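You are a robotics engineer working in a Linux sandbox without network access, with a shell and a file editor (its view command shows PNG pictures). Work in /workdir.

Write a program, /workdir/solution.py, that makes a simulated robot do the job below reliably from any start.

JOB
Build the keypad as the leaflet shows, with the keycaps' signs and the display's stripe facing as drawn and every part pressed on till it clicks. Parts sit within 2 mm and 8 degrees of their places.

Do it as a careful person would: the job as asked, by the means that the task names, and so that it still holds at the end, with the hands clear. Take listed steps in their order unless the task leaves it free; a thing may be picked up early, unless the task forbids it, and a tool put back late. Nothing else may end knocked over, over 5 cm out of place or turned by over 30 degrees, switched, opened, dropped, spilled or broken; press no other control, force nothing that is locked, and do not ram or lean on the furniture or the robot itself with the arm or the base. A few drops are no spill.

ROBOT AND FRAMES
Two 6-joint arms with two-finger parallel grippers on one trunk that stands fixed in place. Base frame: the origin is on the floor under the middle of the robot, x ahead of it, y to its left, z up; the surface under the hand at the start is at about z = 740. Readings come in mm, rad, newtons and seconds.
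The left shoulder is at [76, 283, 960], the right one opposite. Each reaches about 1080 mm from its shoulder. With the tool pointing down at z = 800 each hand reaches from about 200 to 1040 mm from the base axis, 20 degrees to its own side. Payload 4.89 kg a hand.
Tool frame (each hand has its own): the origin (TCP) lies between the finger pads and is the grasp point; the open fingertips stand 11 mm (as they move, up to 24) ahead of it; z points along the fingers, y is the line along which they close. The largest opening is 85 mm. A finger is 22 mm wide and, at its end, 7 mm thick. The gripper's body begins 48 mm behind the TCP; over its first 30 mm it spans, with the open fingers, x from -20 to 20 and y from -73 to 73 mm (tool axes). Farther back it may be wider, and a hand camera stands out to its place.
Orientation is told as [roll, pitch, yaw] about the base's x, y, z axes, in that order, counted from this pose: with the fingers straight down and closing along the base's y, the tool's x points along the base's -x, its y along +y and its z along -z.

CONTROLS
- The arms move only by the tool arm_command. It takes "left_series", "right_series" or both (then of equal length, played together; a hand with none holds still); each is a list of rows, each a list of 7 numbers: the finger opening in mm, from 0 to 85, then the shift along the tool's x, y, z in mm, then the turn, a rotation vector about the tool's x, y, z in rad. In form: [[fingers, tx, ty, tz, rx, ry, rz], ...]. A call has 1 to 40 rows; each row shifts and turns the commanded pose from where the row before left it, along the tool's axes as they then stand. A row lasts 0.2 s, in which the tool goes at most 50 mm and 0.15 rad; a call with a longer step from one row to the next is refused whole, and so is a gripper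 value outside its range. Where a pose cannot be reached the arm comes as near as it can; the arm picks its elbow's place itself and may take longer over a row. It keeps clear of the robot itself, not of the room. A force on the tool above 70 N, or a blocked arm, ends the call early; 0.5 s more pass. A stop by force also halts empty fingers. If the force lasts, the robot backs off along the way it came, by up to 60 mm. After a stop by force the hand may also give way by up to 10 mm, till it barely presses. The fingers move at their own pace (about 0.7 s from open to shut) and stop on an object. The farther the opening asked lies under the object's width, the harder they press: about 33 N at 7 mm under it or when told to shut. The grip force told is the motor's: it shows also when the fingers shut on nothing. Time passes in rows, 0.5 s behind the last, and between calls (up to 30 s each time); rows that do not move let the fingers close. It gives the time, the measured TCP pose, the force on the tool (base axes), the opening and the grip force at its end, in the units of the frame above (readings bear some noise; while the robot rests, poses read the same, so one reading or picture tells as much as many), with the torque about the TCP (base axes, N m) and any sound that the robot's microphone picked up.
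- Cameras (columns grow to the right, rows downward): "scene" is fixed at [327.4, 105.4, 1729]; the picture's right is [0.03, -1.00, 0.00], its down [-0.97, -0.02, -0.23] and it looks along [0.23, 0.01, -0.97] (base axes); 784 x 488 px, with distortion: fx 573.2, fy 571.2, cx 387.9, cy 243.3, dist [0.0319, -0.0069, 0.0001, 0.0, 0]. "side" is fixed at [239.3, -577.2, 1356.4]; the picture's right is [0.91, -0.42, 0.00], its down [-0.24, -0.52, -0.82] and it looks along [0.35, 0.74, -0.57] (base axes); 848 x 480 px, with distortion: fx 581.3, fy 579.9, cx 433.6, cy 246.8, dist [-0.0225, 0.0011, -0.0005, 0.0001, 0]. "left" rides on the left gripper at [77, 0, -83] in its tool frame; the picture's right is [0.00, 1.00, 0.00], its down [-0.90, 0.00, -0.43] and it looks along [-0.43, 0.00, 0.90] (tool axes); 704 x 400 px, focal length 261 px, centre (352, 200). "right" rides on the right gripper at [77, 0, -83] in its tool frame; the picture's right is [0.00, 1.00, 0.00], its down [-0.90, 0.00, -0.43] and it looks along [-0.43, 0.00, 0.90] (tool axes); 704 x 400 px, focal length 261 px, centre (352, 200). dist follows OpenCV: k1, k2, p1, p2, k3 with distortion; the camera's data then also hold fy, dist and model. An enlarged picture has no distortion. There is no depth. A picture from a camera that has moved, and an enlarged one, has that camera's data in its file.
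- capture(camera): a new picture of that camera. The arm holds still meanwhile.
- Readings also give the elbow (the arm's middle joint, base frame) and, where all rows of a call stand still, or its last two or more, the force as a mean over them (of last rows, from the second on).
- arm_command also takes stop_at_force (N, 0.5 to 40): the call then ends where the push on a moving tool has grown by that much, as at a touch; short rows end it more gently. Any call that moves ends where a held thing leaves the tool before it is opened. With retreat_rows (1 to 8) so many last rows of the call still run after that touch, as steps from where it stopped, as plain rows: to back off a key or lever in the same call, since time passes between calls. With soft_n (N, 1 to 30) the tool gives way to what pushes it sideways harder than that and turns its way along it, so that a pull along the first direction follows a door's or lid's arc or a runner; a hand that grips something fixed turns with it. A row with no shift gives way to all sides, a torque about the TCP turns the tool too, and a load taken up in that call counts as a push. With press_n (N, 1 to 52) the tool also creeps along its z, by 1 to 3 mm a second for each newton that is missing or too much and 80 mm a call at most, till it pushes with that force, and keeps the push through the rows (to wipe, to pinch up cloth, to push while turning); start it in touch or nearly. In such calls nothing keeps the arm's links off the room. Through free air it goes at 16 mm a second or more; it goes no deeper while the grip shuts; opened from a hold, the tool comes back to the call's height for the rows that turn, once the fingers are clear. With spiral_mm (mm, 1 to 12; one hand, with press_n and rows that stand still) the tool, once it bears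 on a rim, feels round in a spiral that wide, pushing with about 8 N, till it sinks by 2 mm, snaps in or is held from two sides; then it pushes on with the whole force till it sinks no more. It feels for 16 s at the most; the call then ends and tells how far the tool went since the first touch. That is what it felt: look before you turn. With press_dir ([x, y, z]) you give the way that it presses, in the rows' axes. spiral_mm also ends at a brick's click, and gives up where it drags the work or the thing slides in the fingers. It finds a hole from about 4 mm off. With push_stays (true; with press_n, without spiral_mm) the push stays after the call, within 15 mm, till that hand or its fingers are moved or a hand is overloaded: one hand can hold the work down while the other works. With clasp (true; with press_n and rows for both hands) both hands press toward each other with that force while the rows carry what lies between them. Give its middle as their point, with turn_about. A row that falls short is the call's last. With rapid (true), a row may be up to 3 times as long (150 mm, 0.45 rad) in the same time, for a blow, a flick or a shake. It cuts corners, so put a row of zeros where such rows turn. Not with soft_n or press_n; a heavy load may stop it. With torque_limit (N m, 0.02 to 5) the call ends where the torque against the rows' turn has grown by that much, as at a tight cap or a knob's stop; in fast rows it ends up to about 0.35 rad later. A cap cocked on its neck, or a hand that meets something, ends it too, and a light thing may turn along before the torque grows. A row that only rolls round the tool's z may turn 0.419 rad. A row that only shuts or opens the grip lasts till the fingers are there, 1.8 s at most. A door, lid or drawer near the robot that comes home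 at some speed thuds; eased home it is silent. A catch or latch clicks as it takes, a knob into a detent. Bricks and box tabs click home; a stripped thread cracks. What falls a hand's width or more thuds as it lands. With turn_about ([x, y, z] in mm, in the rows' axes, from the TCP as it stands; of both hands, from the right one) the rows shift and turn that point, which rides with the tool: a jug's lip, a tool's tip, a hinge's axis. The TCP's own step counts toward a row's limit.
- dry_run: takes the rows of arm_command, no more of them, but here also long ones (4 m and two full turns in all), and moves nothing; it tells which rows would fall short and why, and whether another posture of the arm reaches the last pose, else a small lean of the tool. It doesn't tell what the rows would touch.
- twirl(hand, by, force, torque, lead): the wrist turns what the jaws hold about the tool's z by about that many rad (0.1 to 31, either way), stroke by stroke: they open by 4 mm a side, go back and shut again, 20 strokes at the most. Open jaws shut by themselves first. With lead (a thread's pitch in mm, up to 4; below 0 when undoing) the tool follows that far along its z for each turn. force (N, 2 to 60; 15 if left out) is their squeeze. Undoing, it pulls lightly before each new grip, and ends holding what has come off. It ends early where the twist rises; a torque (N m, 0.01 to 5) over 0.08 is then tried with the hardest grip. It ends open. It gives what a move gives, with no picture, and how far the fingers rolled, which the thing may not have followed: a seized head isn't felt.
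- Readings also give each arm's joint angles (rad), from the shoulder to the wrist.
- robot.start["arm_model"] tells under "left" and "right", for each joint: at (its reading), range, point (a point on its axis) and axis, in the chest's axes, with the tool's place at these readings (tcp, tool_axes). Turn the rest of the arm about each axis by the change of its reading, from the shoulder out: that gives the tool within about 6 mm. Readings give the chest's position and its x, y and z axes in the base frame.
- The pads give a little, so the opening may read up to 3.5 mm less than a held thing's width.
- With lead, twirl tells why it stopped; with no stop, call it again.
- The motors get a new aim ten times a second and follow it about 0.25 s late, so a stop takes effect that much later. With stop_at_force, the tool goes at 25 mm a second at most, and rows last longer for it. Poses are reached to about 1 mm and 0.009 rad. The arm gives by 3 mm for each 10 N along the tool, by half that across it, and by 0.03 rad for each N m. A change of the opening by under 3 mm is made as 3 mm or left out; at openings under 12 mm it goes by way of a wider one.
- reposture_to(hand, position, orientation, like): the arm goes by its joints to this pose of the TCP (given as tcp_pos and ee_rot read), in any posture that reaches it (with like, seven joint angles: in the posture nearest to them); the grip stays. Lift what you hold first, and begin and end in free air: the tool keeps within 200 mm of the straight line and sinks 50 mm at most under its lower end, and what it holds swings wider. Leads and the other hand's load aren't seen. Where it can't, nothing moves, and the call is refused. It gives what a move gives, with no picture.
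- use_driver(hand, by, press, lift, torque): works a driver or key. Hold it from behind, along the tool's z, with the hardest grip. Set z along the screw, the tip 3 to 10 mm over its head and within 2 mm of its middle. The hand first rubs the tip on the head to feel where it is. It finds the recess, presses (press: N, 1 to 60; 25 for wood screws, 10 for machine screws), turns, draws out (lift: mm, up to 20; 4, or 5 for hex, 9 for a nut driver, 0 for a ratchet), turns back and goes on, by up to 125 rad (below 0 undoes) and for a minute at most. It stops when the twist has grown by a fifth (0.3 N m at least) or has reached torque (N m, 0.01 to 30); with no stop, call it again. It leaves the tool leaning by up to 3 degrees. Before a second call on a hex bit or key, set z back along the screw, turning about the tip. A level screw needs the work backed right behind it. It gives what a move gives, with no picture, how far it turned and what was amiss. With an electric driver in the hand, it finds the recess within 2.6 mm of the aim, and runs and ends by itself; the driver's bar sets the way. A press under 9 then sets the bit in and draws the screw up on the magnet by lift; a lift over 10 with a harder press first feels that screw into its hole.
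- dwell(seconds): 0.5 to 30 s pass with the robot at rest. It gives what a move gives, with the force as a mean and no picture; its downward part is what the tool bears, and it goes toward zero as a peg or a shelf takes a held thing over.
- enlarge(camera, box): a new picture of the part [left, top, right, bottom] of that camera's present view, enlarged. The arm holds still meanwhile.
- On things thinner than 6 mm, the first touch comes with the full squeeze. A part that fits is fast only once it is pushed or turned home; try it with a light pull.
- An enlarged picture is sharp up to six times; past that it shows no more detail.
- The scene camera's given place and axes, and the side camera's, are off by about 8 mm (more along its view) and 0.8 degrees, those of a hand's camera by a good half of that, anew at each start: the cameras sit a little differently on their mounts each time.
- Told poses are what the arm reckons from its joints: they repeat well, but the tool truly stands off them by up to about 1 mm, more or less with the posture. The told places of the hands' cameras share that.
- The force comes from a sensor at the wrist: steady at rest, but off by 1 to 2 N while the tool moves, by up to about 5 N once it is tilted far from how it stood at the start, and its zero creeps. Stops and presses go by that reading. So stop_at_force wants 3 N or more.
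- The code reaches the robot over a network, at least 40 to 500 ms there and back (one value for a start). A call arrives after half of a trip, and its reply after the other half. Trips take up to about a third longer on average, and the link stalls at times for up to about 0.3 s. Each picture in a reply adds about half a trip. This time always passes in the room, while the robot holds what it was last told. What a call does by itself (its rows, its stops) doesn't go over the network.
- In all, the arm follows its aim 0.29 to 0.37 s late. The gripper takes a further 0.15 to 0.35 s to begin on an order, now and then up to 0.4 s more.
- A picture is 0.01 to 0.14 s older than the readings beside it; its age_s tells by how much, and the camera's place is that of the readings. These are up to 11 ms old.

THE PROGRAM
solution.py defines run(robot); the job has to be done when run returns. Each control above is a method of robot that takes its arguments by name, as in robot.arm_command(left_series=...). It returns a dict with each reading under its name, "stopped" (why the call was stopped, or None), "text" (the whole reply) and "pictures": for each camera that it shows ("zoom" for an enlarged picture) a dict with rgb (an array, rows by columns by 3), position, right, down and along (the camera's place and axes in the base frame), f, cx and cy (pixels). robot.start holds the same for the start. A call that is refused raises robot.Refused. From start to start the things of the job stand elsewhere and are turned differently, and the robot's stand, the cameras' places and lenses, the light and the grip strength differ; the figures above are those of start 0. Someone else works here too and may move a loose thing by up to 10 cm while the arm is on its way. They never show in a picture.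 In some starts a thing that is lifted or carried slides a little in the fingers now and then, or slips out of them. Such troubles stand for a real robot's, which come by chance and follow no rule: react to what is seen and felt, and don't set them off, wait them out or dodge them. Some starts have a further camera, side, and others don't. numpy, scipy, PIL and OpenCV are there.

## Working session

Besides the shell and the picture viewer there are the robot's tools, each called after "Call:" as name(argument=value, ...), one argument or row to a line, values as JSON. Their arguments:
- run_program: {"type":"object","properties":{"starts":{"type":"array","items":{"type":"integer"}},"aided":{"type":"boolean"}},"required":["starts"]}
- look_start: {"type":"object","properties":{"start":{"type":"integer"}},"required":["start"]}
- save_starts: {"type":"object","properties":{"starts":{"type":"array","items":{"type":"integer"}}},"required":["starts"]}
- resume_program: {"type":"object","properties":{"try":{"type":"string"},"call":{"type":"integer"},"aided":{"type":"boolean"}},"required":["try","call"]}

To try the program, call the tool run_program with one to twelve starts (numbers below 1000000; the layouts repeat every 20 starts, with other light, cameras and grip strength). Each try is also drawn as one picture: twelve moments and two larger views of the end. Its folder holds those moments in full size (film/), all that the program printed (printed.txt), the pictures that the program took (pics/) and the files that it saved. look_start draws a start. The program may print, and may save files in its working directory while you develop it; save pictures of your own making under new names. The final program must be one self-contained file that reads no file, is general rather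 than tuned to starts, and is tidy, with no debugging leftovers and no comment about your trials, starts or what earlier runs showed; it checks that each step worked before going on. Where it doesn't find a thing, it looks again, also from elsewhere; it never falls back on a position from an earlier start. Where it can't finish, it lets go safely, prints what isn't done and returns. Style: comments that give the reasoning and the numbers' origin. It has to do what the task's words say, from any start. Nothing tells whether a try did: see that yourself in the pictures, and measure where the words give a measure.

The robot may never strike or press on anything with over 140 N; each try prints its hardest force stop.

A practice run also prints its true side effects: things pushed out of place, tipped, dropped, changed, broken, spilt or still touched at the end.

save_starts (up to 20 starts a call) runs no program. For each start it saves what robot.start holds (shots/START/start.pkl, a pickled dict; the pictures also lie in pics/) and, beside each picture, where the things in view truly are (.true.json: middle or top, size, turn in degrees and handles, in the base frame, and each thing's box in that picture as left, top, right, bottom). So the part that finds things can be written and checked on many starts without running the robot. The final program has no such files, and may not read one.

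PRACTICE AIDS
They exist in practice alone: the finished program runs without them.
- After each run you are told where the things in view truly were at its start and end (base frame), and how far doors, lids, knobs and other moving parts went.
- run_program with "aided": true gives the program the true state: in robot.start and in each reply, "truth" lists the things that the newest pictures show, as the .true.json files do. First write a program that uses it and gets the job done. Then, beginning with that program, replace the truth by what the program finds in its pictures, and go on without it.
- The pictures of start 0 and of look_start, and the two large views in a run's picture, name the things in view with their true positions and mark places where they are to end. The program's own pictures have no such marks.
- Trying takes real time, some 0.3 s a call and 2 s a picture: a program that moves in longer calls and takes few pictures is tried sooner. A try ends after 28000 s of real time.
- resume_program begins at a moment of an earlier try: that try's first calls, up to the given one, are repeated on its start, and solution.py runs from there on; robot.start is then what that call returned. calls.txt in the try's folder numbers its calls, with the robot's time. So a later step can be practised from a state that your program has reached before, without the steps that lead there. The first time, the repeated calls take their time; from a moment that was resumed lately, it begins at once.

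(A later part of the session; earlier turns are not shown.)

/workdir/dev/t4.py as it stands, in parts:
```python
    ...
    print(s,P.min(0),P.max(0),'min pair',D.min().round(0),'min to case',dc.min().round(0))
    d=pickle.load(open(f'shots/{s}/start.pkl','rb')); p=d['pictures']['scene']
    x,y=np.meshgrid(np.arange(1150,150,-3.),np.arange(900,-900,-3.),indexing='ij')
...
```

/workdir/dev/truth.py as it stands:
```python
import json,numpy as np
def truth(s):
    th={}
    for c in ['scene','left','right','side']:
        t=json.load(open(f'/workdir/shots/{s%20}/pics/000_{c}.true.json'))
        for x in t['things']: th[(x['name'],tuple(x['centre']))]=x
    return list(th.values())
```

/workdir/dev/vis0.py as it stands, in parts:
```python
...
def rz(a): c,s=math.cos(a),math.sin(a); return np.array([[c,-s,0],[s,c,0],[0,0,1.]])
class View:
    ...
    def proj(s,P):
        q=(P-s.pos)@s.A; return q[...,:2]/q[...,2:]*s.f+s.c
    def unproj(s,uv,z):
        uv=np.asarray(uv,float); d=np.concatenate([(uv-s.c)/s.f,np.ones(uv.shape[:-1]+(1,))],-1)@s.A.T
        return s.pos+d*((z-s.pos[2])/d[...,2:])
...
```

View /workdir/view/a.png

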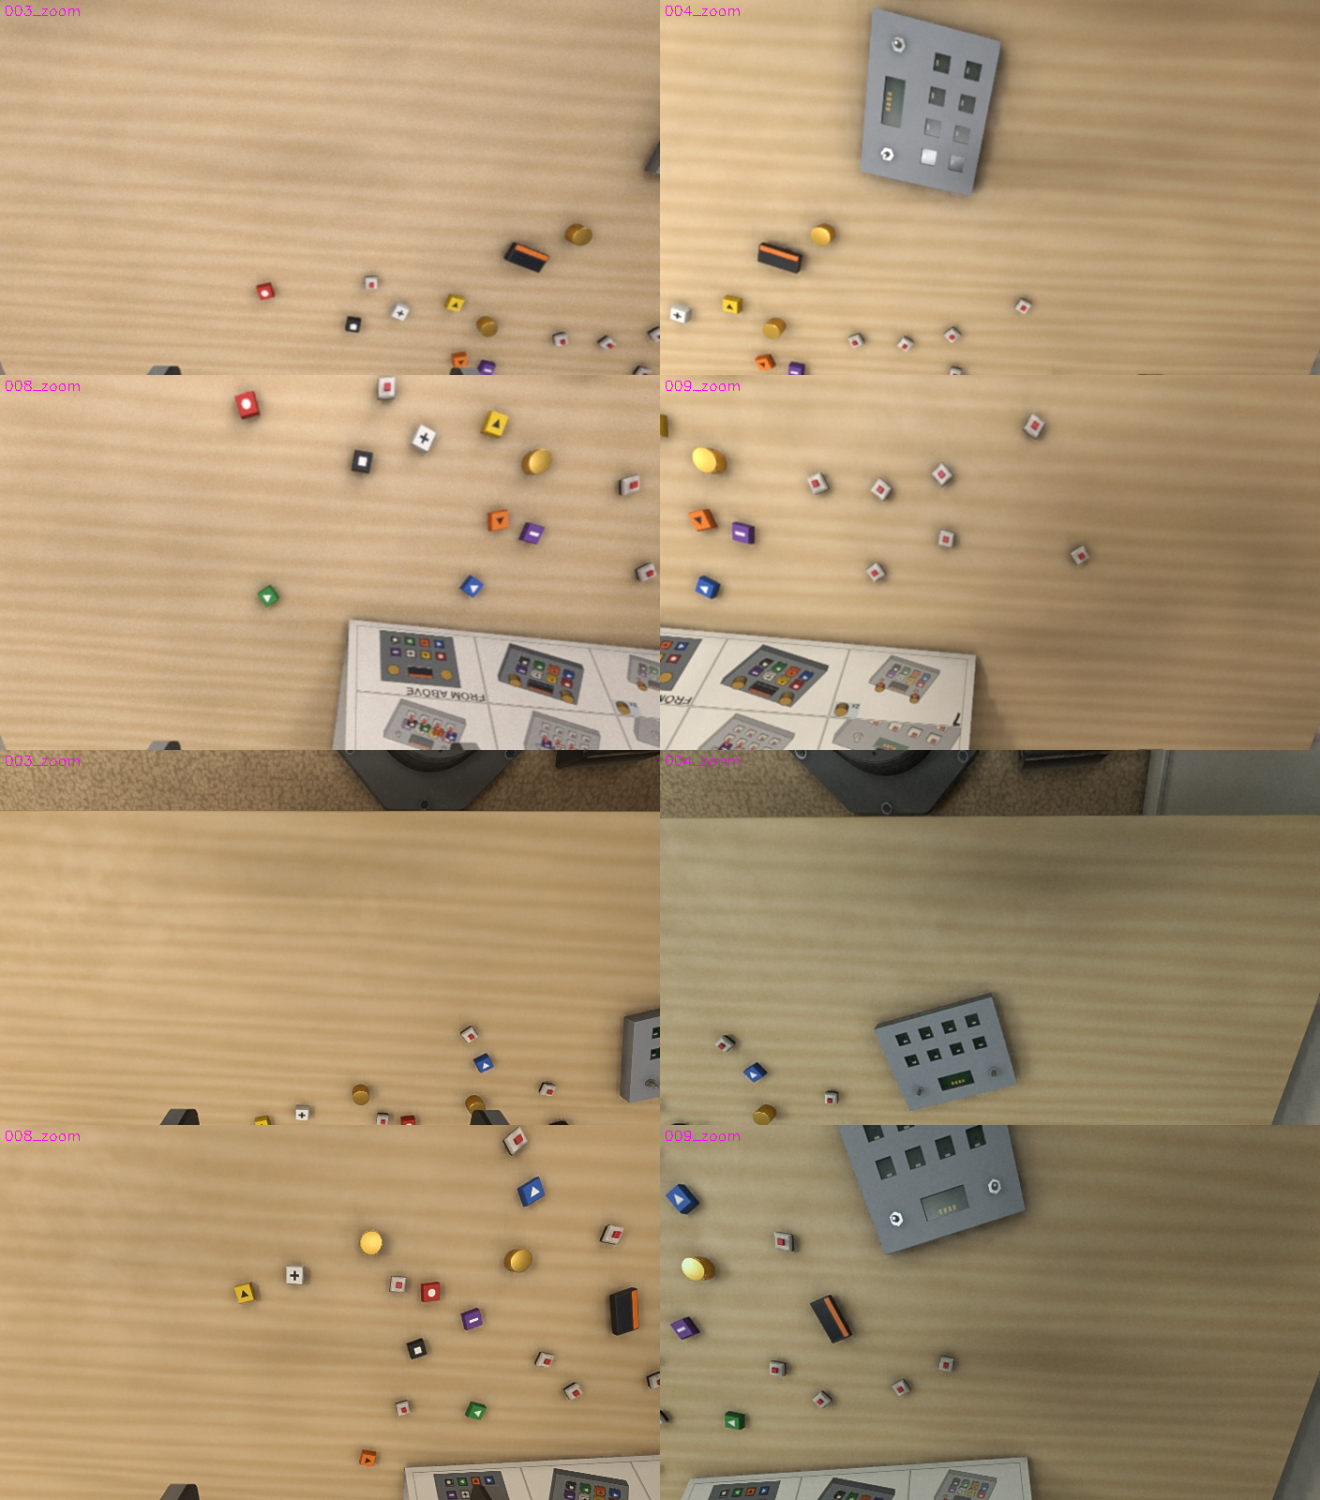

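View /workdir/view/b.png

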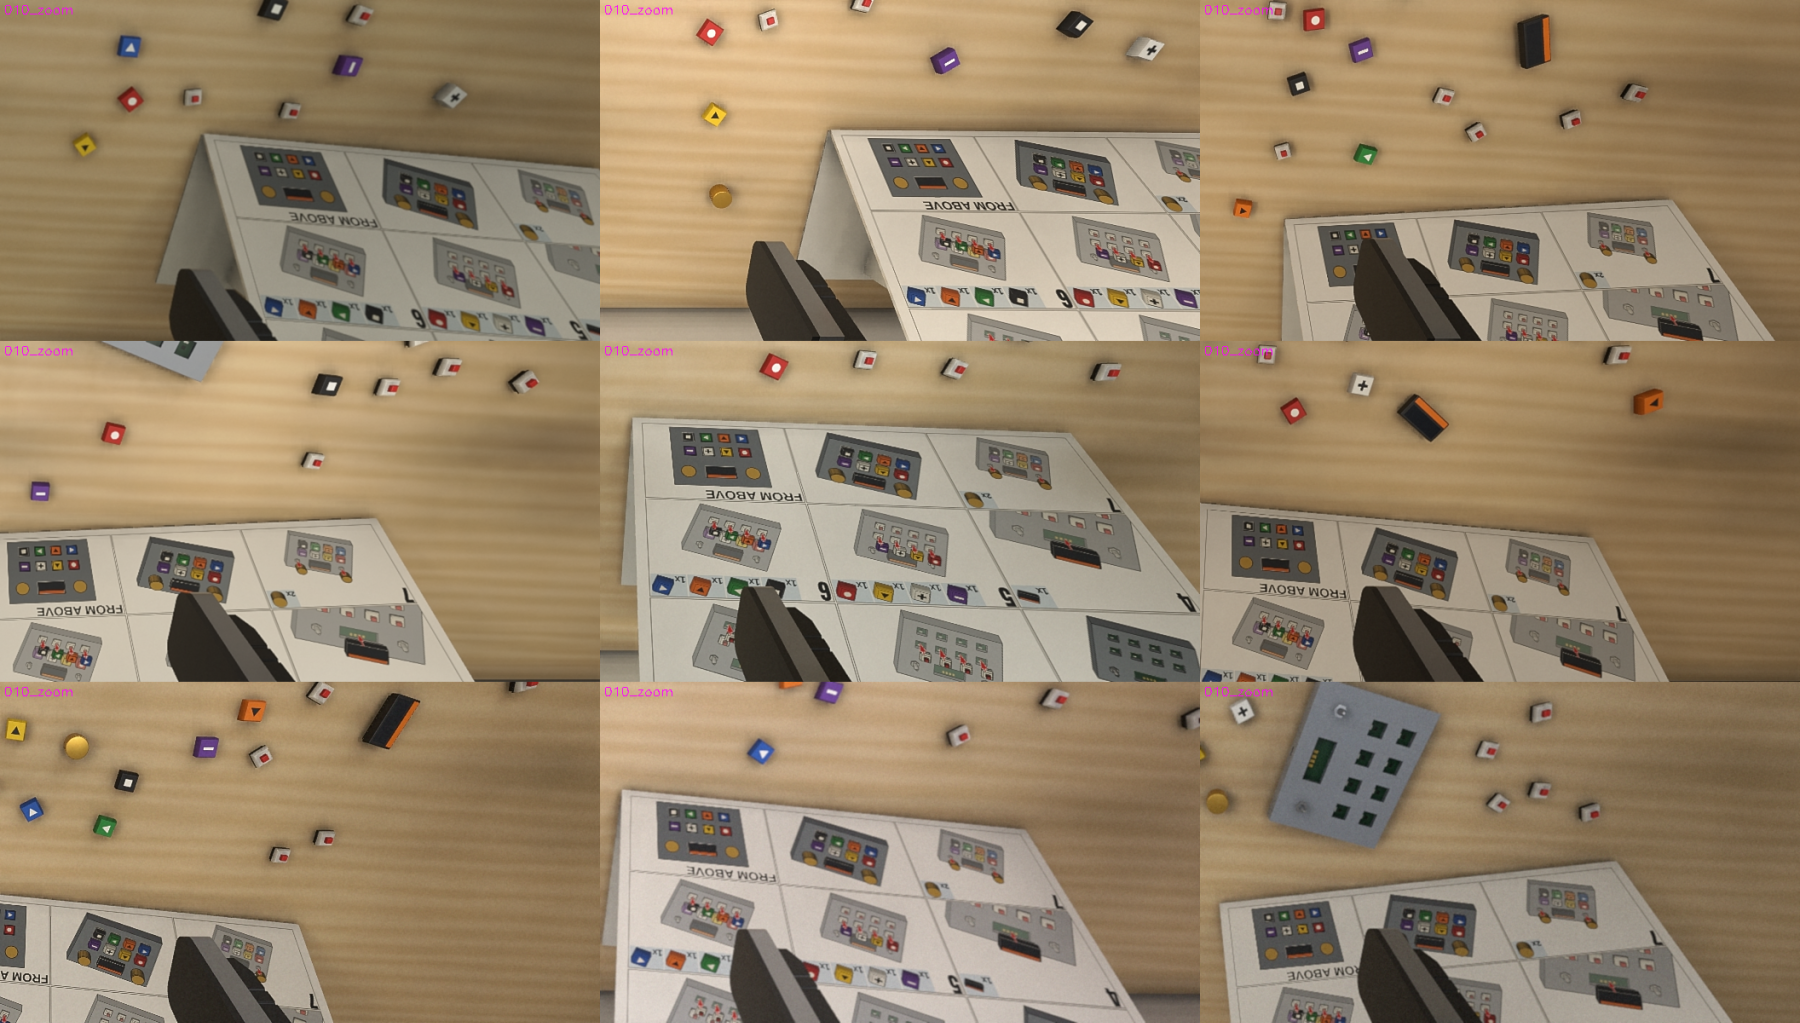

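```bash
cd /workdir; cat > dev/t5.py <<'E'
import sys,glob; sys.path.insert(0,'dev')
from vis0 import *
from truth import truth
pics=[]
for s in range(20,30):
    for e in pickle.load(open(f'runs/006_start{s}/log.pkl','rb')): pics.append((s,e['pic']))
for s in range(20):
    d=pickle.load(open(f'shots/{s}/start.pkl','rb'))
    for h in('left','right'): pics.append((s,d['pictures'][h]))
W=np.ones((1000,1500,3),'u1')*255
W2=W.copy()
for s,p in pics[:40]:
    v=View(p); im=cv2.GaussianBlur(v.rgb.astype('f4'),(0,0),.8)
    lg=np.log(im+4)
    sm=cv2.resize(v.rgb,None,fx=.25,fy=.25,interpolation=cv2.INTER_AREA)
    bg=cv2.resize(cv2.medianBlur(sm,21),v.rgb.shape[1::-1]).astype('f4')
    d=lg-np.log(bg+4)
    yy,xx=np.mgrid[:400,:704]; P=v.unproj(np.stack([xx,yy],-1),745)
    T=truth(s); c=[t for t in T if 'case' in t['name']][0]['centre']
    m=(P[...,0]>330)&(P[...,0]<690)&(np.abs(P[...,1])<450)&(np.linalg.norm(P[...,:2]-c[:2],axis=2)>110)&(yy<370)
    g=np.hypot(cv2.Sobel(d[...,2],5,1,0),cv2.Sobel(d[...,2],5,0,1))
    m&=g<1.0
    for dd,col in zip(d[m][::2],v.rgb[m][::2]):
        x=int(750+(dd[0]-dd[1])*450); y=int(450-(dd[1]-dd[2])*350)
        if 0<=x<1500 and 0<=y<1000: W[y:y+2,x:x+2]=col[::-1]
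        x=int(900+(dd.mean())*400)
        if 0<=x<1500 and 0<=y<1000: W2[y:y+2,x:x+2]=col[::-1]
    print(np.log(np.median(bg.reshape(-1,3),0)+4).round(2),end=' ')
for I,x0,sx in((W,750,450),(W2,900,400)):
    for t in np.arange(-2,2,.25):
        cv2.line(I,(int(x0+t*sx),0),(int(x0+t*sx),1000),(200,200,200)); cv2.putText(I,'%g'%t,(int(x0+t*sx),15),0,.5,0)
        cv2.line(I,(0,int(450-t*350)),(1500,int(450-t*350)),(200,200,200)); cv2.putText(I,'%g'%t,(0,int(450-t*350)),0,.5,0)
cv2.imwrite('view/a.png',W); cv2.imwrite('view/b.png',W2)
E
python3 dev/t5.py
```

```text
[5.03 4.89 4.57] [5.06 4.93 4.65] [5.03 4.88 4.56] [4.91 4.8  4.54] [5.46 5.29 5.02] [5.27 5.14 4.86] [5.37 5.19 4.92] [5.11 5.02 4.76] [5.23 5.05 4.74] [4.96 4.86 4.58] [5.24 5.06 4.74] [4.84 4.75 4.5 ] [5.38 5.23 4.96] [5.35 5.14 4.87] [5.39 5.24 4.98] [5.33 5.15 4.84] [5.27 5.14 4.88] [5.07 4.89 4.61] [5.19 5.06 4.82] [4.94 4.8  4.54] [5.04 4.86 4.54] [5.11 4.97 4.74] [5.11 4.93 4.62] [5.04 4.93 4.67] [5.19 5.04 4.75] [5.05 4.89 4.54] [5.19 5.02 4.74] [5.05 4.88 4.53] [5.34 5.19 4.96] [5.23 5.07 4.86] [5.33 5.18 4.96] [5.17 5.04 4.79] [5.04 4.89 4.62] [5.05 4.89 4.62] [5.16 5.   4.73] [4.91 4.78 4.52] [5.4  5.18 4.85] [5.09 4.97 4.73] [5.39 5.16 4.82] [5.   4.88 4.61] 
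```

View /workdir/view/a.png

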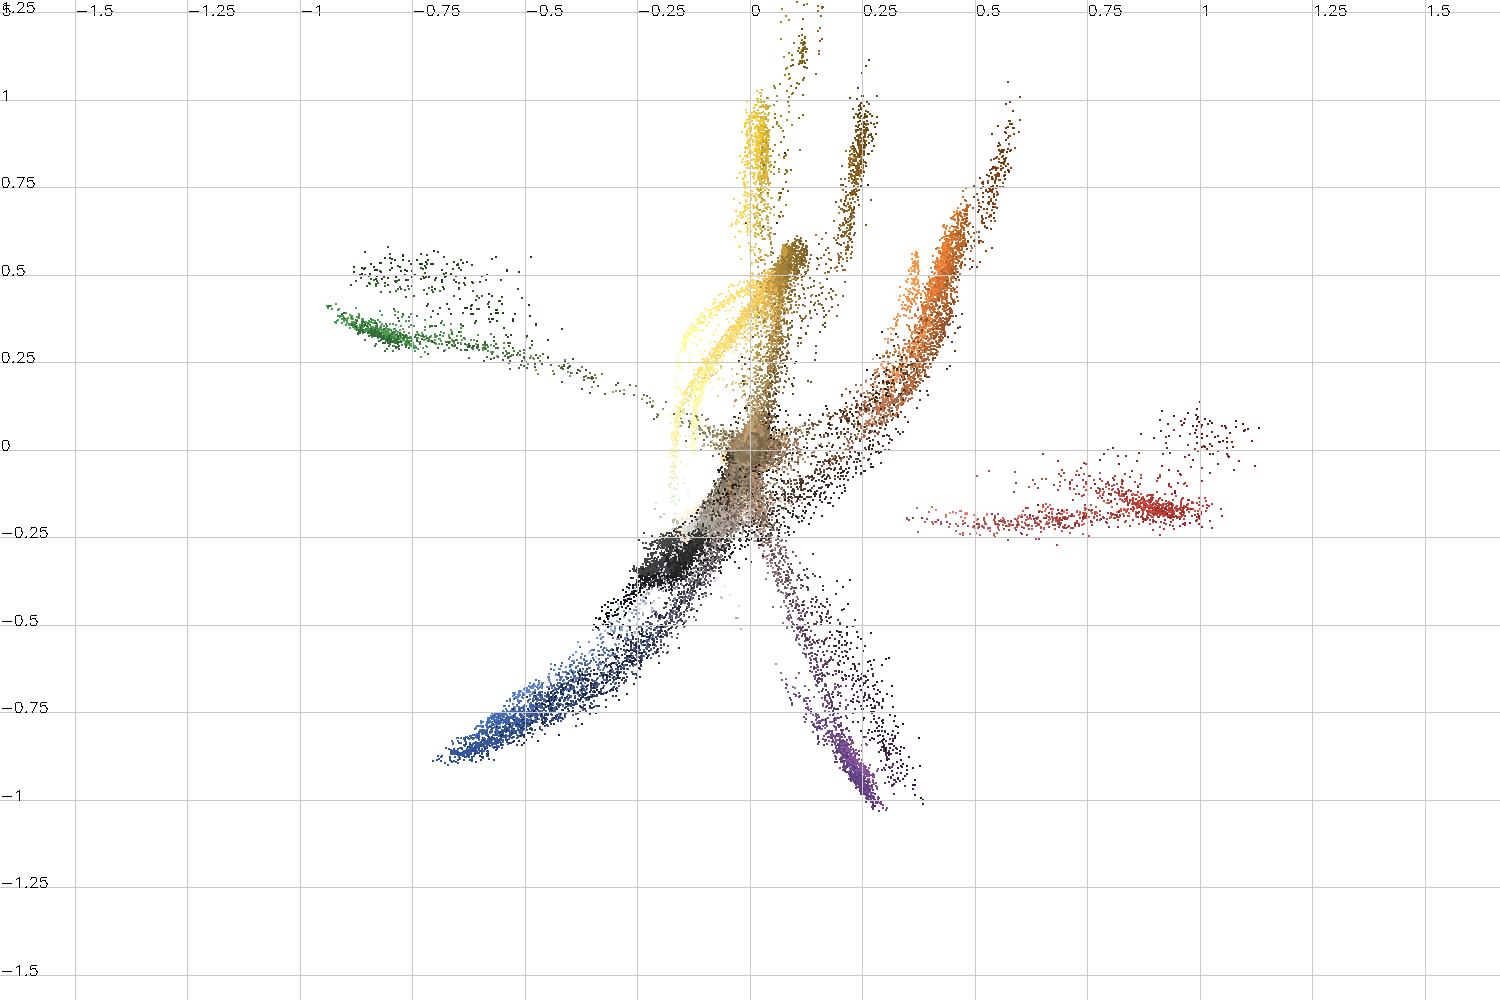

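```bash
cd /workdir; df -h . | tail -1; cat > dev/coarse.py <<'E'
from vis0 import *
from scipy import ndimage
TABLE=740.
def tints(v):
    log=np.log(cv2.GaussianBlur(v.rgb.astype('f4'),(0,0),.8)+4)
    ch=np.dstack([log[...,0]-log[...,1],log[...,1]-log[...,2],log.mean(2)])
    likely=(abs(ch[...,0]-.16)<.14)&(abs(ch[...,1]-.32)<.16)&(ch[...,2]>3.8)
    mid=np.median(ch[likely],0)
    wood=(np.hypot(ch[...,0]-mid[0],ch[...,1]-mid[1])<.1)&(ch[...,2]>mid[2]-.7)
    k=8; small=lambda x:cv2.GaussianBlur(cv2.resize(x,None,fx=1/k,fy=1/k,interpolation=cv2.INTER_AREA),(0,0),4)
    w=wood.astype('f4')
    ref=(small(ch*w[...,None])+.002*mid.astype('f4'))/(small(w)[...,None]+.002)
    return ch-cv2.resize(ref,ch.shape[1::-1])
def masks(t):
    a,b,l=t[...,0],t[...,1],t[...,2]
    neutral=(abs(a+.14)<.16)&(b<-.13)&(b>-.5)
    return dict(red=(a>.4)&(b<.15*a),orange=(a>.27)&(b>.2*a)&(a>.4*b),
      gold=((b>.22)&(a>-.3)&(a<.4*b))|((l>.15)&(a<-.08)&(b>-.08)),
      green=(a<-.4)&(b>0),blue=(b<-.55)&(a<-.22),purple=(b<-.55)&(a>.03),
      white=neutral&(l>-.4),dark=(l<-.75)&(abs(a+.1)<.3)&(abs(b+.2)<.35),grey=(np.hypot(a+.2,b+.35)<.15)&(l>-.75))
def blobs(v,mask,z):
    for c in cv2.findContours(mask.astype('u1'),cv2.RETR_EXTERNAL,cv2.CHAIN_APPROX_NONE)[0]:
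        c=c[:,0]
        if len(c)<8 or c.min()<1 or (c.max(0)>np.array(mask.shape[::-1])-2).any(): continue
        P=v.unproj(c,z)[:,:2].astype('f4'); (x,y),(w,h),ang=cv2.minAreaRect(P)
        yield np.array([x,y,z]),max(w,h),min(w,h),cv2.contourArea(P),math.radians(ang if w>h else ang+90),c
def disc(v,arr,p,r):
    g=np.linspace(-r,r,11); x,y=np.meshgrid(g,g); m=x*x+y*y<=r*r
    uv=np.rint(v.proj(p+np.c_[x[m],y[m],0*x[m]])).astype(int)
    return arr[np.clip(uv[:,1],0,arr.shape[0]-1),np.clip(uv[:,0],0,arr.shape[1]-1)]
def spot(v):
    t=tints(v); M=masks(t); out=[]
    for col in('red','orange','gold','green','blue','purple','white','dark'):
        for p,L,W,area,ang,c in blobs(v,M[col],TABLE+8):
            if area<8 or L>60: continue
            l=disc(v,t[...,2],p,5); b=disc(v,t[...,1],p,7)
            out.append((col,p,L,W,area,l.min(),l.max(),disc(v,M['red'],p,6).mean(),disc(v,M['white'],p,7).mean()))
    return out
E
cat > dev/t6.py <<'E'
import sys,glob; sys.path.insert(0,'dev')
from coarse import *
from truth import truth
from collections import defaultdict
S=defaultdict(list)
for s in range(20,30):
    T=truth(s); c=[t for t in T if 'case' in t['name']][0]
    for e in pickle.load(open(f'runs/006_start{s}/log.pkl','rb')):
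        v=View(e['pic'])
        for o in spot(v):
            p=o[1]; q=(p[:2]-c['centre'][:2])@rz(np.radians(c['yaw']))[:2,:2]
            d=[np.linalg.norm(p[:2]-t['centre'][:2]) for t in T]; i=np.argmin(d)
            nm=T[i]['name'] if d[i]<14 else ('case' if (abs(q)<[80,68]).all() else 'other' if 290<p[0]<715 and abs(p[1])<500 else 'out')
            S[(o[0],nm)].append(o[2:])
for k in sorted(S):
    A=np.array(S[k]); print(k,len(A),' | '.join('%s %.2f..%.2f'%(n,a,b) if i>2 else '%s %.0f..%.0f'%(n,a,b) for i,(n,a,b) in enumerate(zip(['L','W','A','lmin','lmax','red','wh'],A.min(0),A.max(0)))))
E
python3 dev/t6.py
```

```text
/dev/vda        252G  1.7G   80G   3% /
('blue', 'blue keycap') 19 L 17..22 | W 16..19 | A 212..348 | lmin -1.09..-0.43 | lmax 0.29..0.46 | red 0.00..0.00 | wh 0.17..0.30
('blue', 'other') 1 L 20..20 | W 16..16 | A 283..283 | lmin -0.86..-0.86 | lmax 0.37..0.37 | red 0.00..0.00 | wh 0.23..0.23
('blue', 'out') 32 L 5..20 | W 3..19 | A 10..262 | lmin -0.97..-0.69 | lmax 0.05..0.40 | red 0.00..0.00 | wh 0.10..0.65
('dark', 'blue keycap') 6 L 16..24 | W 3..15 | A 9..27 | lmin -1.38..-1.18 | lmax -0.40..-0.18 | red 0.00..0.00 | wh 0.00..0.01
('dark', 'case') 180 L 4..54 | W 2..18 | A 8..198 | lmin -2.18..-0.78 | lmax -1.29..0.24 | red 0.00..0.00 | wh 0.00..0.77
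('dark', 'key switch') 33 L 8..18 | W 1..10 | A 9..43 | lmin -1.94..-0.88 | lmax -0.31..0.18 | red 0.00..0.00 | wh 0.09..0.41
('dark', 'keypad case') 17 L 11..15 | W 5..13 | A 10..126 | lmin -1.88..-1.02 | lmax -0.52..0.26 | red 0.00..0.00 | wh 0.04..0.31
('dark', 'other') 66 L 4..48 | W 1..26 | A 9..853 | lmin -1.67..-0.81 | lmax -1.14..0.46 | red 0.00..0.00 | wh 0.00..0.49
('dark', 'out') 61 L 4..47 | W 1..19 | A 8..329 | lmin -1.36..-0.77 | lmax -0.83..0.46 | red 0.00..0.05 | wh 0.00..0.74
('gold', 'case') 17 L 7..17 | W 3..6 | A 13..69 | lmin -1.40..-0.97 | lmax -0.39..0.11 | red 0.00..0.00 | wh 0.00..0.26
('gold', 'other') 27 L 21..32 | W 20..22 | A 292..519 | lmin -0.89..0.28 | lmax -0.28..0.43 | red 0.00..0.00 | wh 0.00..0.00
('gold', 'out') 99 L 5..36 | W 3..22 | A 12..624 | lmin -1.40..-0.22 | lmax -0.33..0.45 | red 0.00..0.05 | wh 0.00..0.35
('gold', 'yellow keycap') 16 L 19..26 | W 19..24 | A 322..510 | lmin -1.62..-0.98 | lmax -0.21..-0.05 | red 0.00..0.00 | wh 0.00..0.00
('green', 'case') 104 L 4..38 | W 2..14 | A 8..367 | lmin -2.18..-0.98 | lmax -1.08..0.09 | red 0.00..0.00 | wh 0.00..0.31
('green', 'green keycap') 19 L 17..21 | W 16..20 | A 252..357 | lmin -0.84..-0.51 | lmax 0.32..0.43 | red 0.00..0.00 | wh 0.07..0.17
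('green', 'keypad case') 5 L 6..10 | W 3..8 | A 11..38 | lmin -1.88..-1.51 | lmax -0.17..-0.05 | red 0.00..0.00 | wh 0.09..0.22
('green', 'out') 35 L 5..20 | W 3..19 | A 9..234 | lmin -1.07..-0.77 | lmax -0.04..0.31 | red 0.00..0.00 | wh 0.00..0.23
('orange', 'orange keycap') 19 L 18..23 | W 17..21 | A 281..398 | lmin -1.34..-0.95 | lmax -0.38..-0.22 | red 0.00..0.00 | wh 0.00..0.00
('orange', 'other') 17 L 25..43 | W 4..18 | A 114..409 | lmin -1.61..-0.49 | lmax -0.33..0.02 | red 0.00..0.00 | wh 0.00..0.15
('orange', 'out') 44 L 8..36 | W 2..18 | A 27..313 | lmin -1.43..-0.59 | lmax -0.51..0.43 | red 0.00..0.06 | wh 0.00..0.21
('purple', 'other') 1 L 21..21 | W 17..17 | A 315..315 | lmin -0.85..-0.85 | lmax 0.22..0.22 | red 0.00..0.00 | wh 0.12..0.12
('purple', 'out') 28 L 8..19 | W 3..11 | A 11..98 | lmin -1.04..-0.51 | lmax -0.11..0.32 | red 0.00..0.05 | wh 0.04..0.52
('purple', 'purple keycap') 18 L 16..23 | W 15..19 | A 222..344 | lmin -0.95..-0.36 | lmax 0.28..0.45 | red 0.00..0.00 | wh 0.12..0.25
('red', 'key switch') 131 L 3..7 | W 2..5 | A 8..29 | lmin -1.20..-0.35 | lmax 0.04..0.34 | red 0.09..0.33 | wh 0.20..0.72
('red', 'other') 4 L 6..7 | W 3..5 | A 16..28 | lmin -0.95..-0.81 | lmax 0.09..0.25 | red 0.21..0.33 | wh 0.33..0.58
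('red', 'out') 36 L 5..20 | W 2..11 | A 9..88 | lmin -1.01..-0.51 | lmax 0.11..0.50 | red 0.14..0.77 | wh 0.00..0.53
('red', 'red keycap') 15 L 18..23 | W 17..19 | A 274..372 | lmin -1.00..-0.57 | lmax 0.31..0.45 | red 0.44..0.70 | wh 0.14..0.22
('white', 'blue keycap') 34 L 6..26 | W 5..21 | A 21..477 | lmin -0.81..-0.37 | lmax 0.25..0.46 | red 0.00..0.00 | wh 0.20..0.46
('white', 'case') 1 L 16..16 | W 3..3 | A 13..13 | lmin -0.54..-0.54 | lmax -0.05..-0.05 | red 0.00..0.00 | wh 0.40..0.40
('white', 'green keycap') 18 L 3..5 | W 3..5 | A 8..18 | lmin -0.62..-0.50 | lmax 0.32..0.45 | red 0.00..0.00 | wh 0.07..0.17
('white', 'key switch') 152 L 12..17 | W 12..16 | A 80..206 | lmin -1.18..-0.27 | lmax 0.12..0.35 | red 0.02..0.33 | wh 0.57..0.77
('white', 'other') 25 L 7..39 | W 3..21 | A 9..475 | lmin -1.05..-0.03 | lmax -0.29..0.46 | red 0.00..0.19 | wh 0.14..0.95
('white', 'out') 33 L 4..18 | W 2..10 | A 8..93 | lmin -1.18..-0.09 | lmax -0.38..0.46 | red 0.00..0.01 | wh 0.09..0.73
('white', 'purple keycap') 19 L 6..9 | W 2..4 | A 9..24 | lmin -0.43..-0.34 | lmax 0.22..0.45 | red 0.00..0.00 | wh 0.12..0.25
('white', 'red keycap') 15 L 4..6 | W 4..6 | A 13..26 | lmin -0.65..-0.41 | lmax 0.31..0.45 | red 0.40..0.54 | wh 0.11..0.25
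('white', 'white keycap') 19 L 17..26 | W 17..20 | A 268..385 | lmin -1.14..-0.56 | lmax 0.29..0.43 | red 0.00..0.00 | wh 0.81..0.96
```

```bash
cd /workdir; ls; ls dev runs; cat dev/base.py; cat dev/vis0.py; cat dev/t2.py; cat dev/coarse.py
```

```text
dev
pics
runs
shots
solution.py
start0
view
dev:
base.py
cal0.pkl
coarse.py
grid.py
mont.py
t1.py
t2.py
t3.py
t4.py
t5.py
t6.py
truth.py
vis0.py

runs:
002_start16
002_start6
002_start8
002_start9
003_start0
004_start0
005_start0
006_start20
006_start21
006_start22
006_start23
006_start24
006_start25
006_start26
006_start27
006_start28
006_start29
import numpy as np, cv2, pickle, math
from scipy.spatial.transform import Rotation as Rot
R0=np.diag([-1.,1.,-1.])
def rot_of(rpy): return Rot.from_euler('xyz',rpy).as_matrix()@R0
LOG=[]
class Arm:
    def __init__(s,robot,side):
        s.robot=robot; s.side=side; s.upd(robot.start); s.open=min(round(robot.start[side+'_finger_gap'],1),85); s.cp=s.p.copy(); s.cR=s.R.copy()
    def upd(s,r):
        s.r=r; s.p=np.array(r[s.side+'_tcp_pos'],float); s.R=rot_of(r[s.side+'_ee_rot']); s.gap=r[s.side+'_finger_gap']; s.f=np.array(r[s.side+'_ft_force'])
    def cmd(s,rows,**k):
        r=s.robot.arm_command(**{s.side+'_series':[[float(x) for x in w] for w in rows]},**k); s.upd(r)
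        for w in rows:
            s.cp=s.cp+s.cR@np.array(w[1:4],float); s.cR=s.cR@Rot.from_rotvec(w[4:7]).as_matrix()
        if r['stopped'] or 'press_n' in k: s.cp=s.p.copy()
        s.open=rows[-1][0]
        return r
    def rows(s,p,R,step=40,turn=.14):
        dv=Rot.from_matrix(s.cR.T@R).as_rotvec(); d=np.array(p)-s.cp
        n=max(1,math.ceil(np.linalg.norm(d)/step),math.ceil(np.linalg.norm(dv)/turn))
        out=[]
        for i in range(n):
            Ri=s.cR@Rot.from_rotvec(dv*i/n).as_matrix()
            out.append([s.open,*(Ri.T@d/n),*(dv/n)])
        return out
    def go(s,p,rpy=(0,0,0),opening=None,step=40,**k):
        if opening is not None: s.open=opening
        r=s.cmd(s.rows(p,rot_of(rpy),step),**k)
        print('go',np.round(p,1),np.round(rpy,3),'->',s.p,r[s.side+'_ee_rot'],'gap',s.gap,s.f,r['stopped'])
        return r
    def grip(s,o):
        r=s.cmd([[o,0,0,0,0,0,0]]); print('grip',o,s.gap,r[s.side+'_finger_force'],s.f,s.p); return r
    def zoom(s,P,k,tag=''):
        if k==1: pic=s.robot.capture(camera=s.side)['pictures'][s.side]
        else:
            c=s.p+s.R@np.array([77,0,-83.]); ax=s.R@np.array([[0,1,0],[-.9025,0,-.4307],[-.4307,0,.9025]]).T
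            q=ax.T@(np.array(P)-c); u=352+261*q[0]/q[2]; v=200+261*q[1]/q[2]
            w,h=352/k,200/k
            u=np.clip(u,w,704-w); v=np.clip(v,h,400-h)
            pic=s.robot.enlarge(camera=s.side,box=[u-w,v-h,u+w,v+h])['pictures']['zoom']
        LOG.append(dict(pic=pic,side=s.side,p=s.p.copy(),R=s.R.copy(),tag=tag,gap=s.gap))
        return pic
def save(): pickle.dump(LOG,open('log.pkl','wb'))
import pickle,numpy as np,cv2,json,math
from scipy.spatial.transform import Rotation as Rot
from scipy.optimize import least_squares
np.set_printoptions(suppress=True,linewidth=200,precision=3)
OFF=0.5
def rv(w): return Rot.from_rotvec(w).as_matrix()
def rz(a): c,s=math.cos(a),math.sin(a); return np.array([[c,-s,0],[s,c,0],[0,0,1.]])
class View:
    def __init__(s,pic,mount=np.zeros(6)):
        s.rgb=pic['rgb']; s.lab=cv2.cvtColor(pic['rgb'].astype('f4')/255,cv2.COLOR_RGB2Lab)
        s.f=pic['f']; s.c=np.array([pic['cx'],pic['cy']])-OFF
        s.pos0=np.array(pic['position']); A=np.array([pic['right'],pic['down'],pic['along']]).T
        u,_,vt=np.linalg.svd(A); s.A0=u@vt; s.set(mount)
    def set(s,m): s.pos=s.pos0+s.A0@m[:3]; s.A=s.A0@rv(m[3:])
    def proj(s,P):
        q=(P-s.pos)@s.A; return q[...,:2]/q[...,2:]*s.f+s.c
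    def unproj(s,uv,z):
        uv=np.asarray(uv,float); d=np.concatenate([(uv-s.c)/s.f,np.ones(uv.shape[:-1]+(1,))],-1)@s.A.T
        return s.pos+d*((z-s.pos[2])/d[...,2:])
def edges(v,a,b,reach,sig=1.0):
    # a,b: ends of short pieces (pixels)
    t=b-a; L=np.linalg.norm(t,axis=1,keepdims=True); n=np.stack([t[:,1],-t[:,0]],1)/L
    s=np.arange(-reach-3,reach+3.01,.5); k=np.linspace(0.1,.9,5)
    pts=a[:,None,None]+t[:,None,None]*k[None,:,None,None]+n[:,None,None]*s[None,None,:,None]
    prof=cv2.remap(v.lab,pts.reshape(-1,len(s),2).astype('f4'),None,cv2.INTER_LINEAR,borderMode=cv2.BORDER_REPLICATE).reshape(len(a),len(k),len(s),3).mean(1)
    from scipy.ndimage import gaussian_filter1d
    g=np.linalg.norm(gaussian_filter1d(prof,sig*2,axis=1,order=1),axis=2)*2
    w=np.exp(-.5*(s/(reach*.8))**2)*(np.abs(s)<=reach)
    pk=(g>=np.roll(g,1,1))&(g>=np.roll(g,-1,1))
    i=np.clip(np.argmax(g*w*pk,1),1,len(s)-2); r=np.arange(len(a))
    l,c,rr=g[r,i-1],g[r,i],g[r,i+1]
    off=s[i]+.25*np.clip((l-rr)/np.minimum(l-2*c+rr,-1e-6),-1,1)
    m=(a+b)/2; h,wd=v.lab.shape[:2]
    ok=(m[:,0]>6)&(m[:,0]<wd-7)&(m[:,1]>6)&(m[:,1]<h-7)&(c>1.5)&pk[r,i]
    return m+n*off[:,None],n,ok,c
def rect(cx,cy,w,h,z,nx,ny,m=1.2):
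    C=np.array([[-w/2,-h/2],[w/2,-h/2],[w/2,h/2],[-w/2,h/2]])+[cx,cy]; A=[];B=[]
    for i in range(4):
        p,q=C[i],C[(i+1)%4]; L=np.linalg.norm(q-p); n=(nx,ny)[i%2]
        t=np.linspace(m/L,1-m/L,n+1)[:,None]; P=p+(q-p)*t; A.append(P[:-1]);B.append(P[1:])
    A=np.vstack(A);B=np.vstack(B)
    return np.c_[A,np.full(len(A),z)],np.c_[B,np.full(len(A),z)]
G0=np.array([136,112,27,-8,-36,14.2,40.4,18.4,31.])
def case_model(g):
    L=[rect(0,0,g[0],g[1],0,20,16),rect(0,g[8],g[6],g[7],0,8,4)]
    for y in g[3:5]:
        for i in range(4): L.append(rect((i-1.5)*g[2],y,g[5],g[5],0,3,3))
    return np.vstack([l[0] for l in L]),np.vstack([l[1] for l in L])
def place(P,q): return P@rz(q[3]).T+q[:3]
def draw(v,a,b,meas=None,k=2,crop=None):
    im=cv2.resize(v.rgb[...,::-1],None,fx=k,fy=k,interpolation=cv2.INTER_CUBIC)
    T=lambda p:tuple(int(round(x)) for x in ((p+.5)*k-.5)*16)
    for p,q in zip(a,b): cv2.line(im,T(p),T(p+(q-p)*.6),(255,0,255),1,cv2.LINE_AA,4)
    if meas is not None:
        for p in meas: cv2.circle(im,T(p),16,(0,255,0),-1,cv2.LINE_AA,4)
    return im
import sys; sys.path.insert(0,'dev')
from vis0 import *
L=pickle.load(open('runs/005_start0/log.pkl','rb'))
res={}
for side in('right','left'):
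    V=[View(e['pic']) for e in L if e['tag']=='case' and e['side']==side]
    A,B=case_model(G0); M=[]
    for v in V:
        # coarse: exhaustive on gradient magnitude
        g=np.sqrt(sum(cv2.Sobel(cv2.GaussianBlur(v.lab,(0,0),1.2*v.f/261),cv2.CV_32F,*d)**2 for d in((1,0),(0,1))).sum(2)); g=np.minimum(g,np.percentile(g,95))
        best=(0,)
        for z in range(750,770,2):
          for dx in np.arange(-10,10.1,1):
            for dy in np.arange(-10,10.1,1):
                q=np.array([516+dx,-12+dy,z,math.radians(179)]); p=v.proj(place((A+B)/2,q)).astype(int)
                sc=g[np.clip(p[:,1],0,399),np.clip(p[:,0],0,703)].sum()
                if sc>best[0]: best=(sc,q)
        x=np.r_[best[1],0,0]
        pl=lambda P,x:P@(rz(x[3])@rv([x[4],x[5],0])).T+x[:3]
        for reach in(4,3,2,2):
            m,n,ok,c=edges(v,v.proj(pl(A,x)),v.proj(pl(B,x)),reach*(v.f/261)**.5)
            f=lambda x:((v.proj(pl((A+B)/2,x))-m)*n).sum(1)[ok]
            x=least_squares(f,x,loss='cauchy',f_scale=.3).x
        r=f(x); print(side,int(v.f),x,ok.sum(),np.median(np.abs(r)).round(3),(np.abs(r)<.6).sum())
        ok[ok]=np.abs(r)<1; M.append((m,n,ok))
    def F(x):
        A,B=case_model(x[10:]); P=place((A+B)/2,x[6:10]); o=[]
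        for v,(m,n,ok) in zip(V,M):
            v.set(x[:6]); o.append(((v.proj(P)-m)*n).sum(1)[ok])
        return np.concatenate(o)
    x=least_squares(F,np.r_[np.zeros(6),516,-12,758,math.radians(179),G0],x_scale='jac').x
    x=least_squares(F,x,loss='cauchy',f_scale=.3,x_scale='jac').x
    print('mount',x[:6],'case',x[6:10],'geom',x[10:],np.median(np.abs(F(x))))
    res[side]=x; F(x)
    A,B=case_model(x[10:])
    for v,(m,n,ok) in zip(V,M):
        f=lambda q:((v.proj(place((A+B)/2,q))-m)*n).sum(1)[ok]
        q=least_squares(f,x[6:10],loss='cauchy',f_scale=.3).x
        print(int(v.f),q-x[6:10],np.median(np.abs(f(q))).round(3))
pickle.dump(res,open('dev/cal0.pkl','wb'))
from vis0 import *
from scipy import ndimage
TABLE=740.
def tints(v):
    log=np.log(cv2.GaussianBlur(v.rgb.astype('f4'),(0,0),.8)+4)
    ch=np.dstack([log[...,0]-log[...,1],log[...,1]-log[...,2],log.mean(2)])
    likely=(abs(ch[...,0]-.16)<.14)&(abs(ch[...,1]-.32)<.16)&(ch[...,2]>3.8)
    mid=np.median(ch[likely],0)
    wood=(np.hypot(ch[...,0]-mid[0],ch[...,1]-mid[1])<.1)&(ch[...,2]>mid[2]-.7)
    k=8; small=lambda x:cv2.GaussianBlur(cv2.resize(x,None,fx=1/k,fy=1/k,interpolation=cv2.INTER_AREA),(0,0),4)
    w=wood.astype('f4')
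    ref=(small(ch*w[...,None])+.002*mid.astype('f4'))/(small(w)[...,None]+.002)
    return ch-cv2.resize(ref,ch.shape[1::-1])
def masks(t):
    a,b,l=t[...,0],t[...,1],t[...,2]
    neutral=(abs(a+.14)<.16)&(b<-.13)&(b>-.5)
    return dict(red=(a>.4)&(b<.15*a),orange=(a>.27)&(b>.2*a)&(a>.4*b),
      gold=((b>.22)&(a>-.3)&(a<.4*b))|((l>.15)&(a<-.08)&(b>-.08)),
      green=(a<-.4)&(b>0),blue=(b<-.55)&(a<-.22),purple=(b<-.55)&(a>.03),
      white=neutral&(l>-.4),dark=(l<-.75)&(abs(a+.1)<.3)&(abs(b+.2)<.35),grey=(np.hypot(a+.2,b+.35)<.15)&(l>-.75))
def blobs(v,mask,z):
    for c in cv2.findContours(mask.astype('u1'),cv2.RETR_EXTERNAL,cv2.CHAIN_APPROX_NONE)[0]:
        c=c[:,0]
        if len(c)<8 or c.min()<1 or (c.max(0)>np.array(mask.shape[::-1])-2).any(): continue
        P=v.unproj(c,z)[:,:2].astype('f4'); (x,y),(w,h),ang=cv2.minAreaRect(P)
        yield np.array([x,y,z]),max(w,h),min(w,h),cv2.contourArea(P),math.radians(ang if w>h else ang+90),c
def disc(v,arr,p,r):
    g=np.linspace(-r,r,11); x,y=np.meshgrid(g,g); m=x*x+y*y<=r*r
    uv=np.rint(v.proj(p+np.c_[x[m],y[m],0*x[m]])).astype(int)
    return arr[np.clip(uv[:,1],0,arr.shape[0]-1),np.clip(uv[:,0],0,arr.shape[1]-1)]
def spot(v):
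    t=tints(v); M=masks(t); out=[]
    for col in('red','orange','gold','green','blue','purple','white','dark'):
        for p,L,W,area,ang,c in blobs(v,M[col],TABLE+8):
            if area<8 or L>60: continue
            l=disc(v,t[...,2],p,5); b=disc(v,t[...,1],p,7)
            out.append((col,p,L,W,area,l.min(),l.max(),disc(v,M['red'],p,6).mean(),disc(v,M['white'],p,7).mean()))
    return out
```

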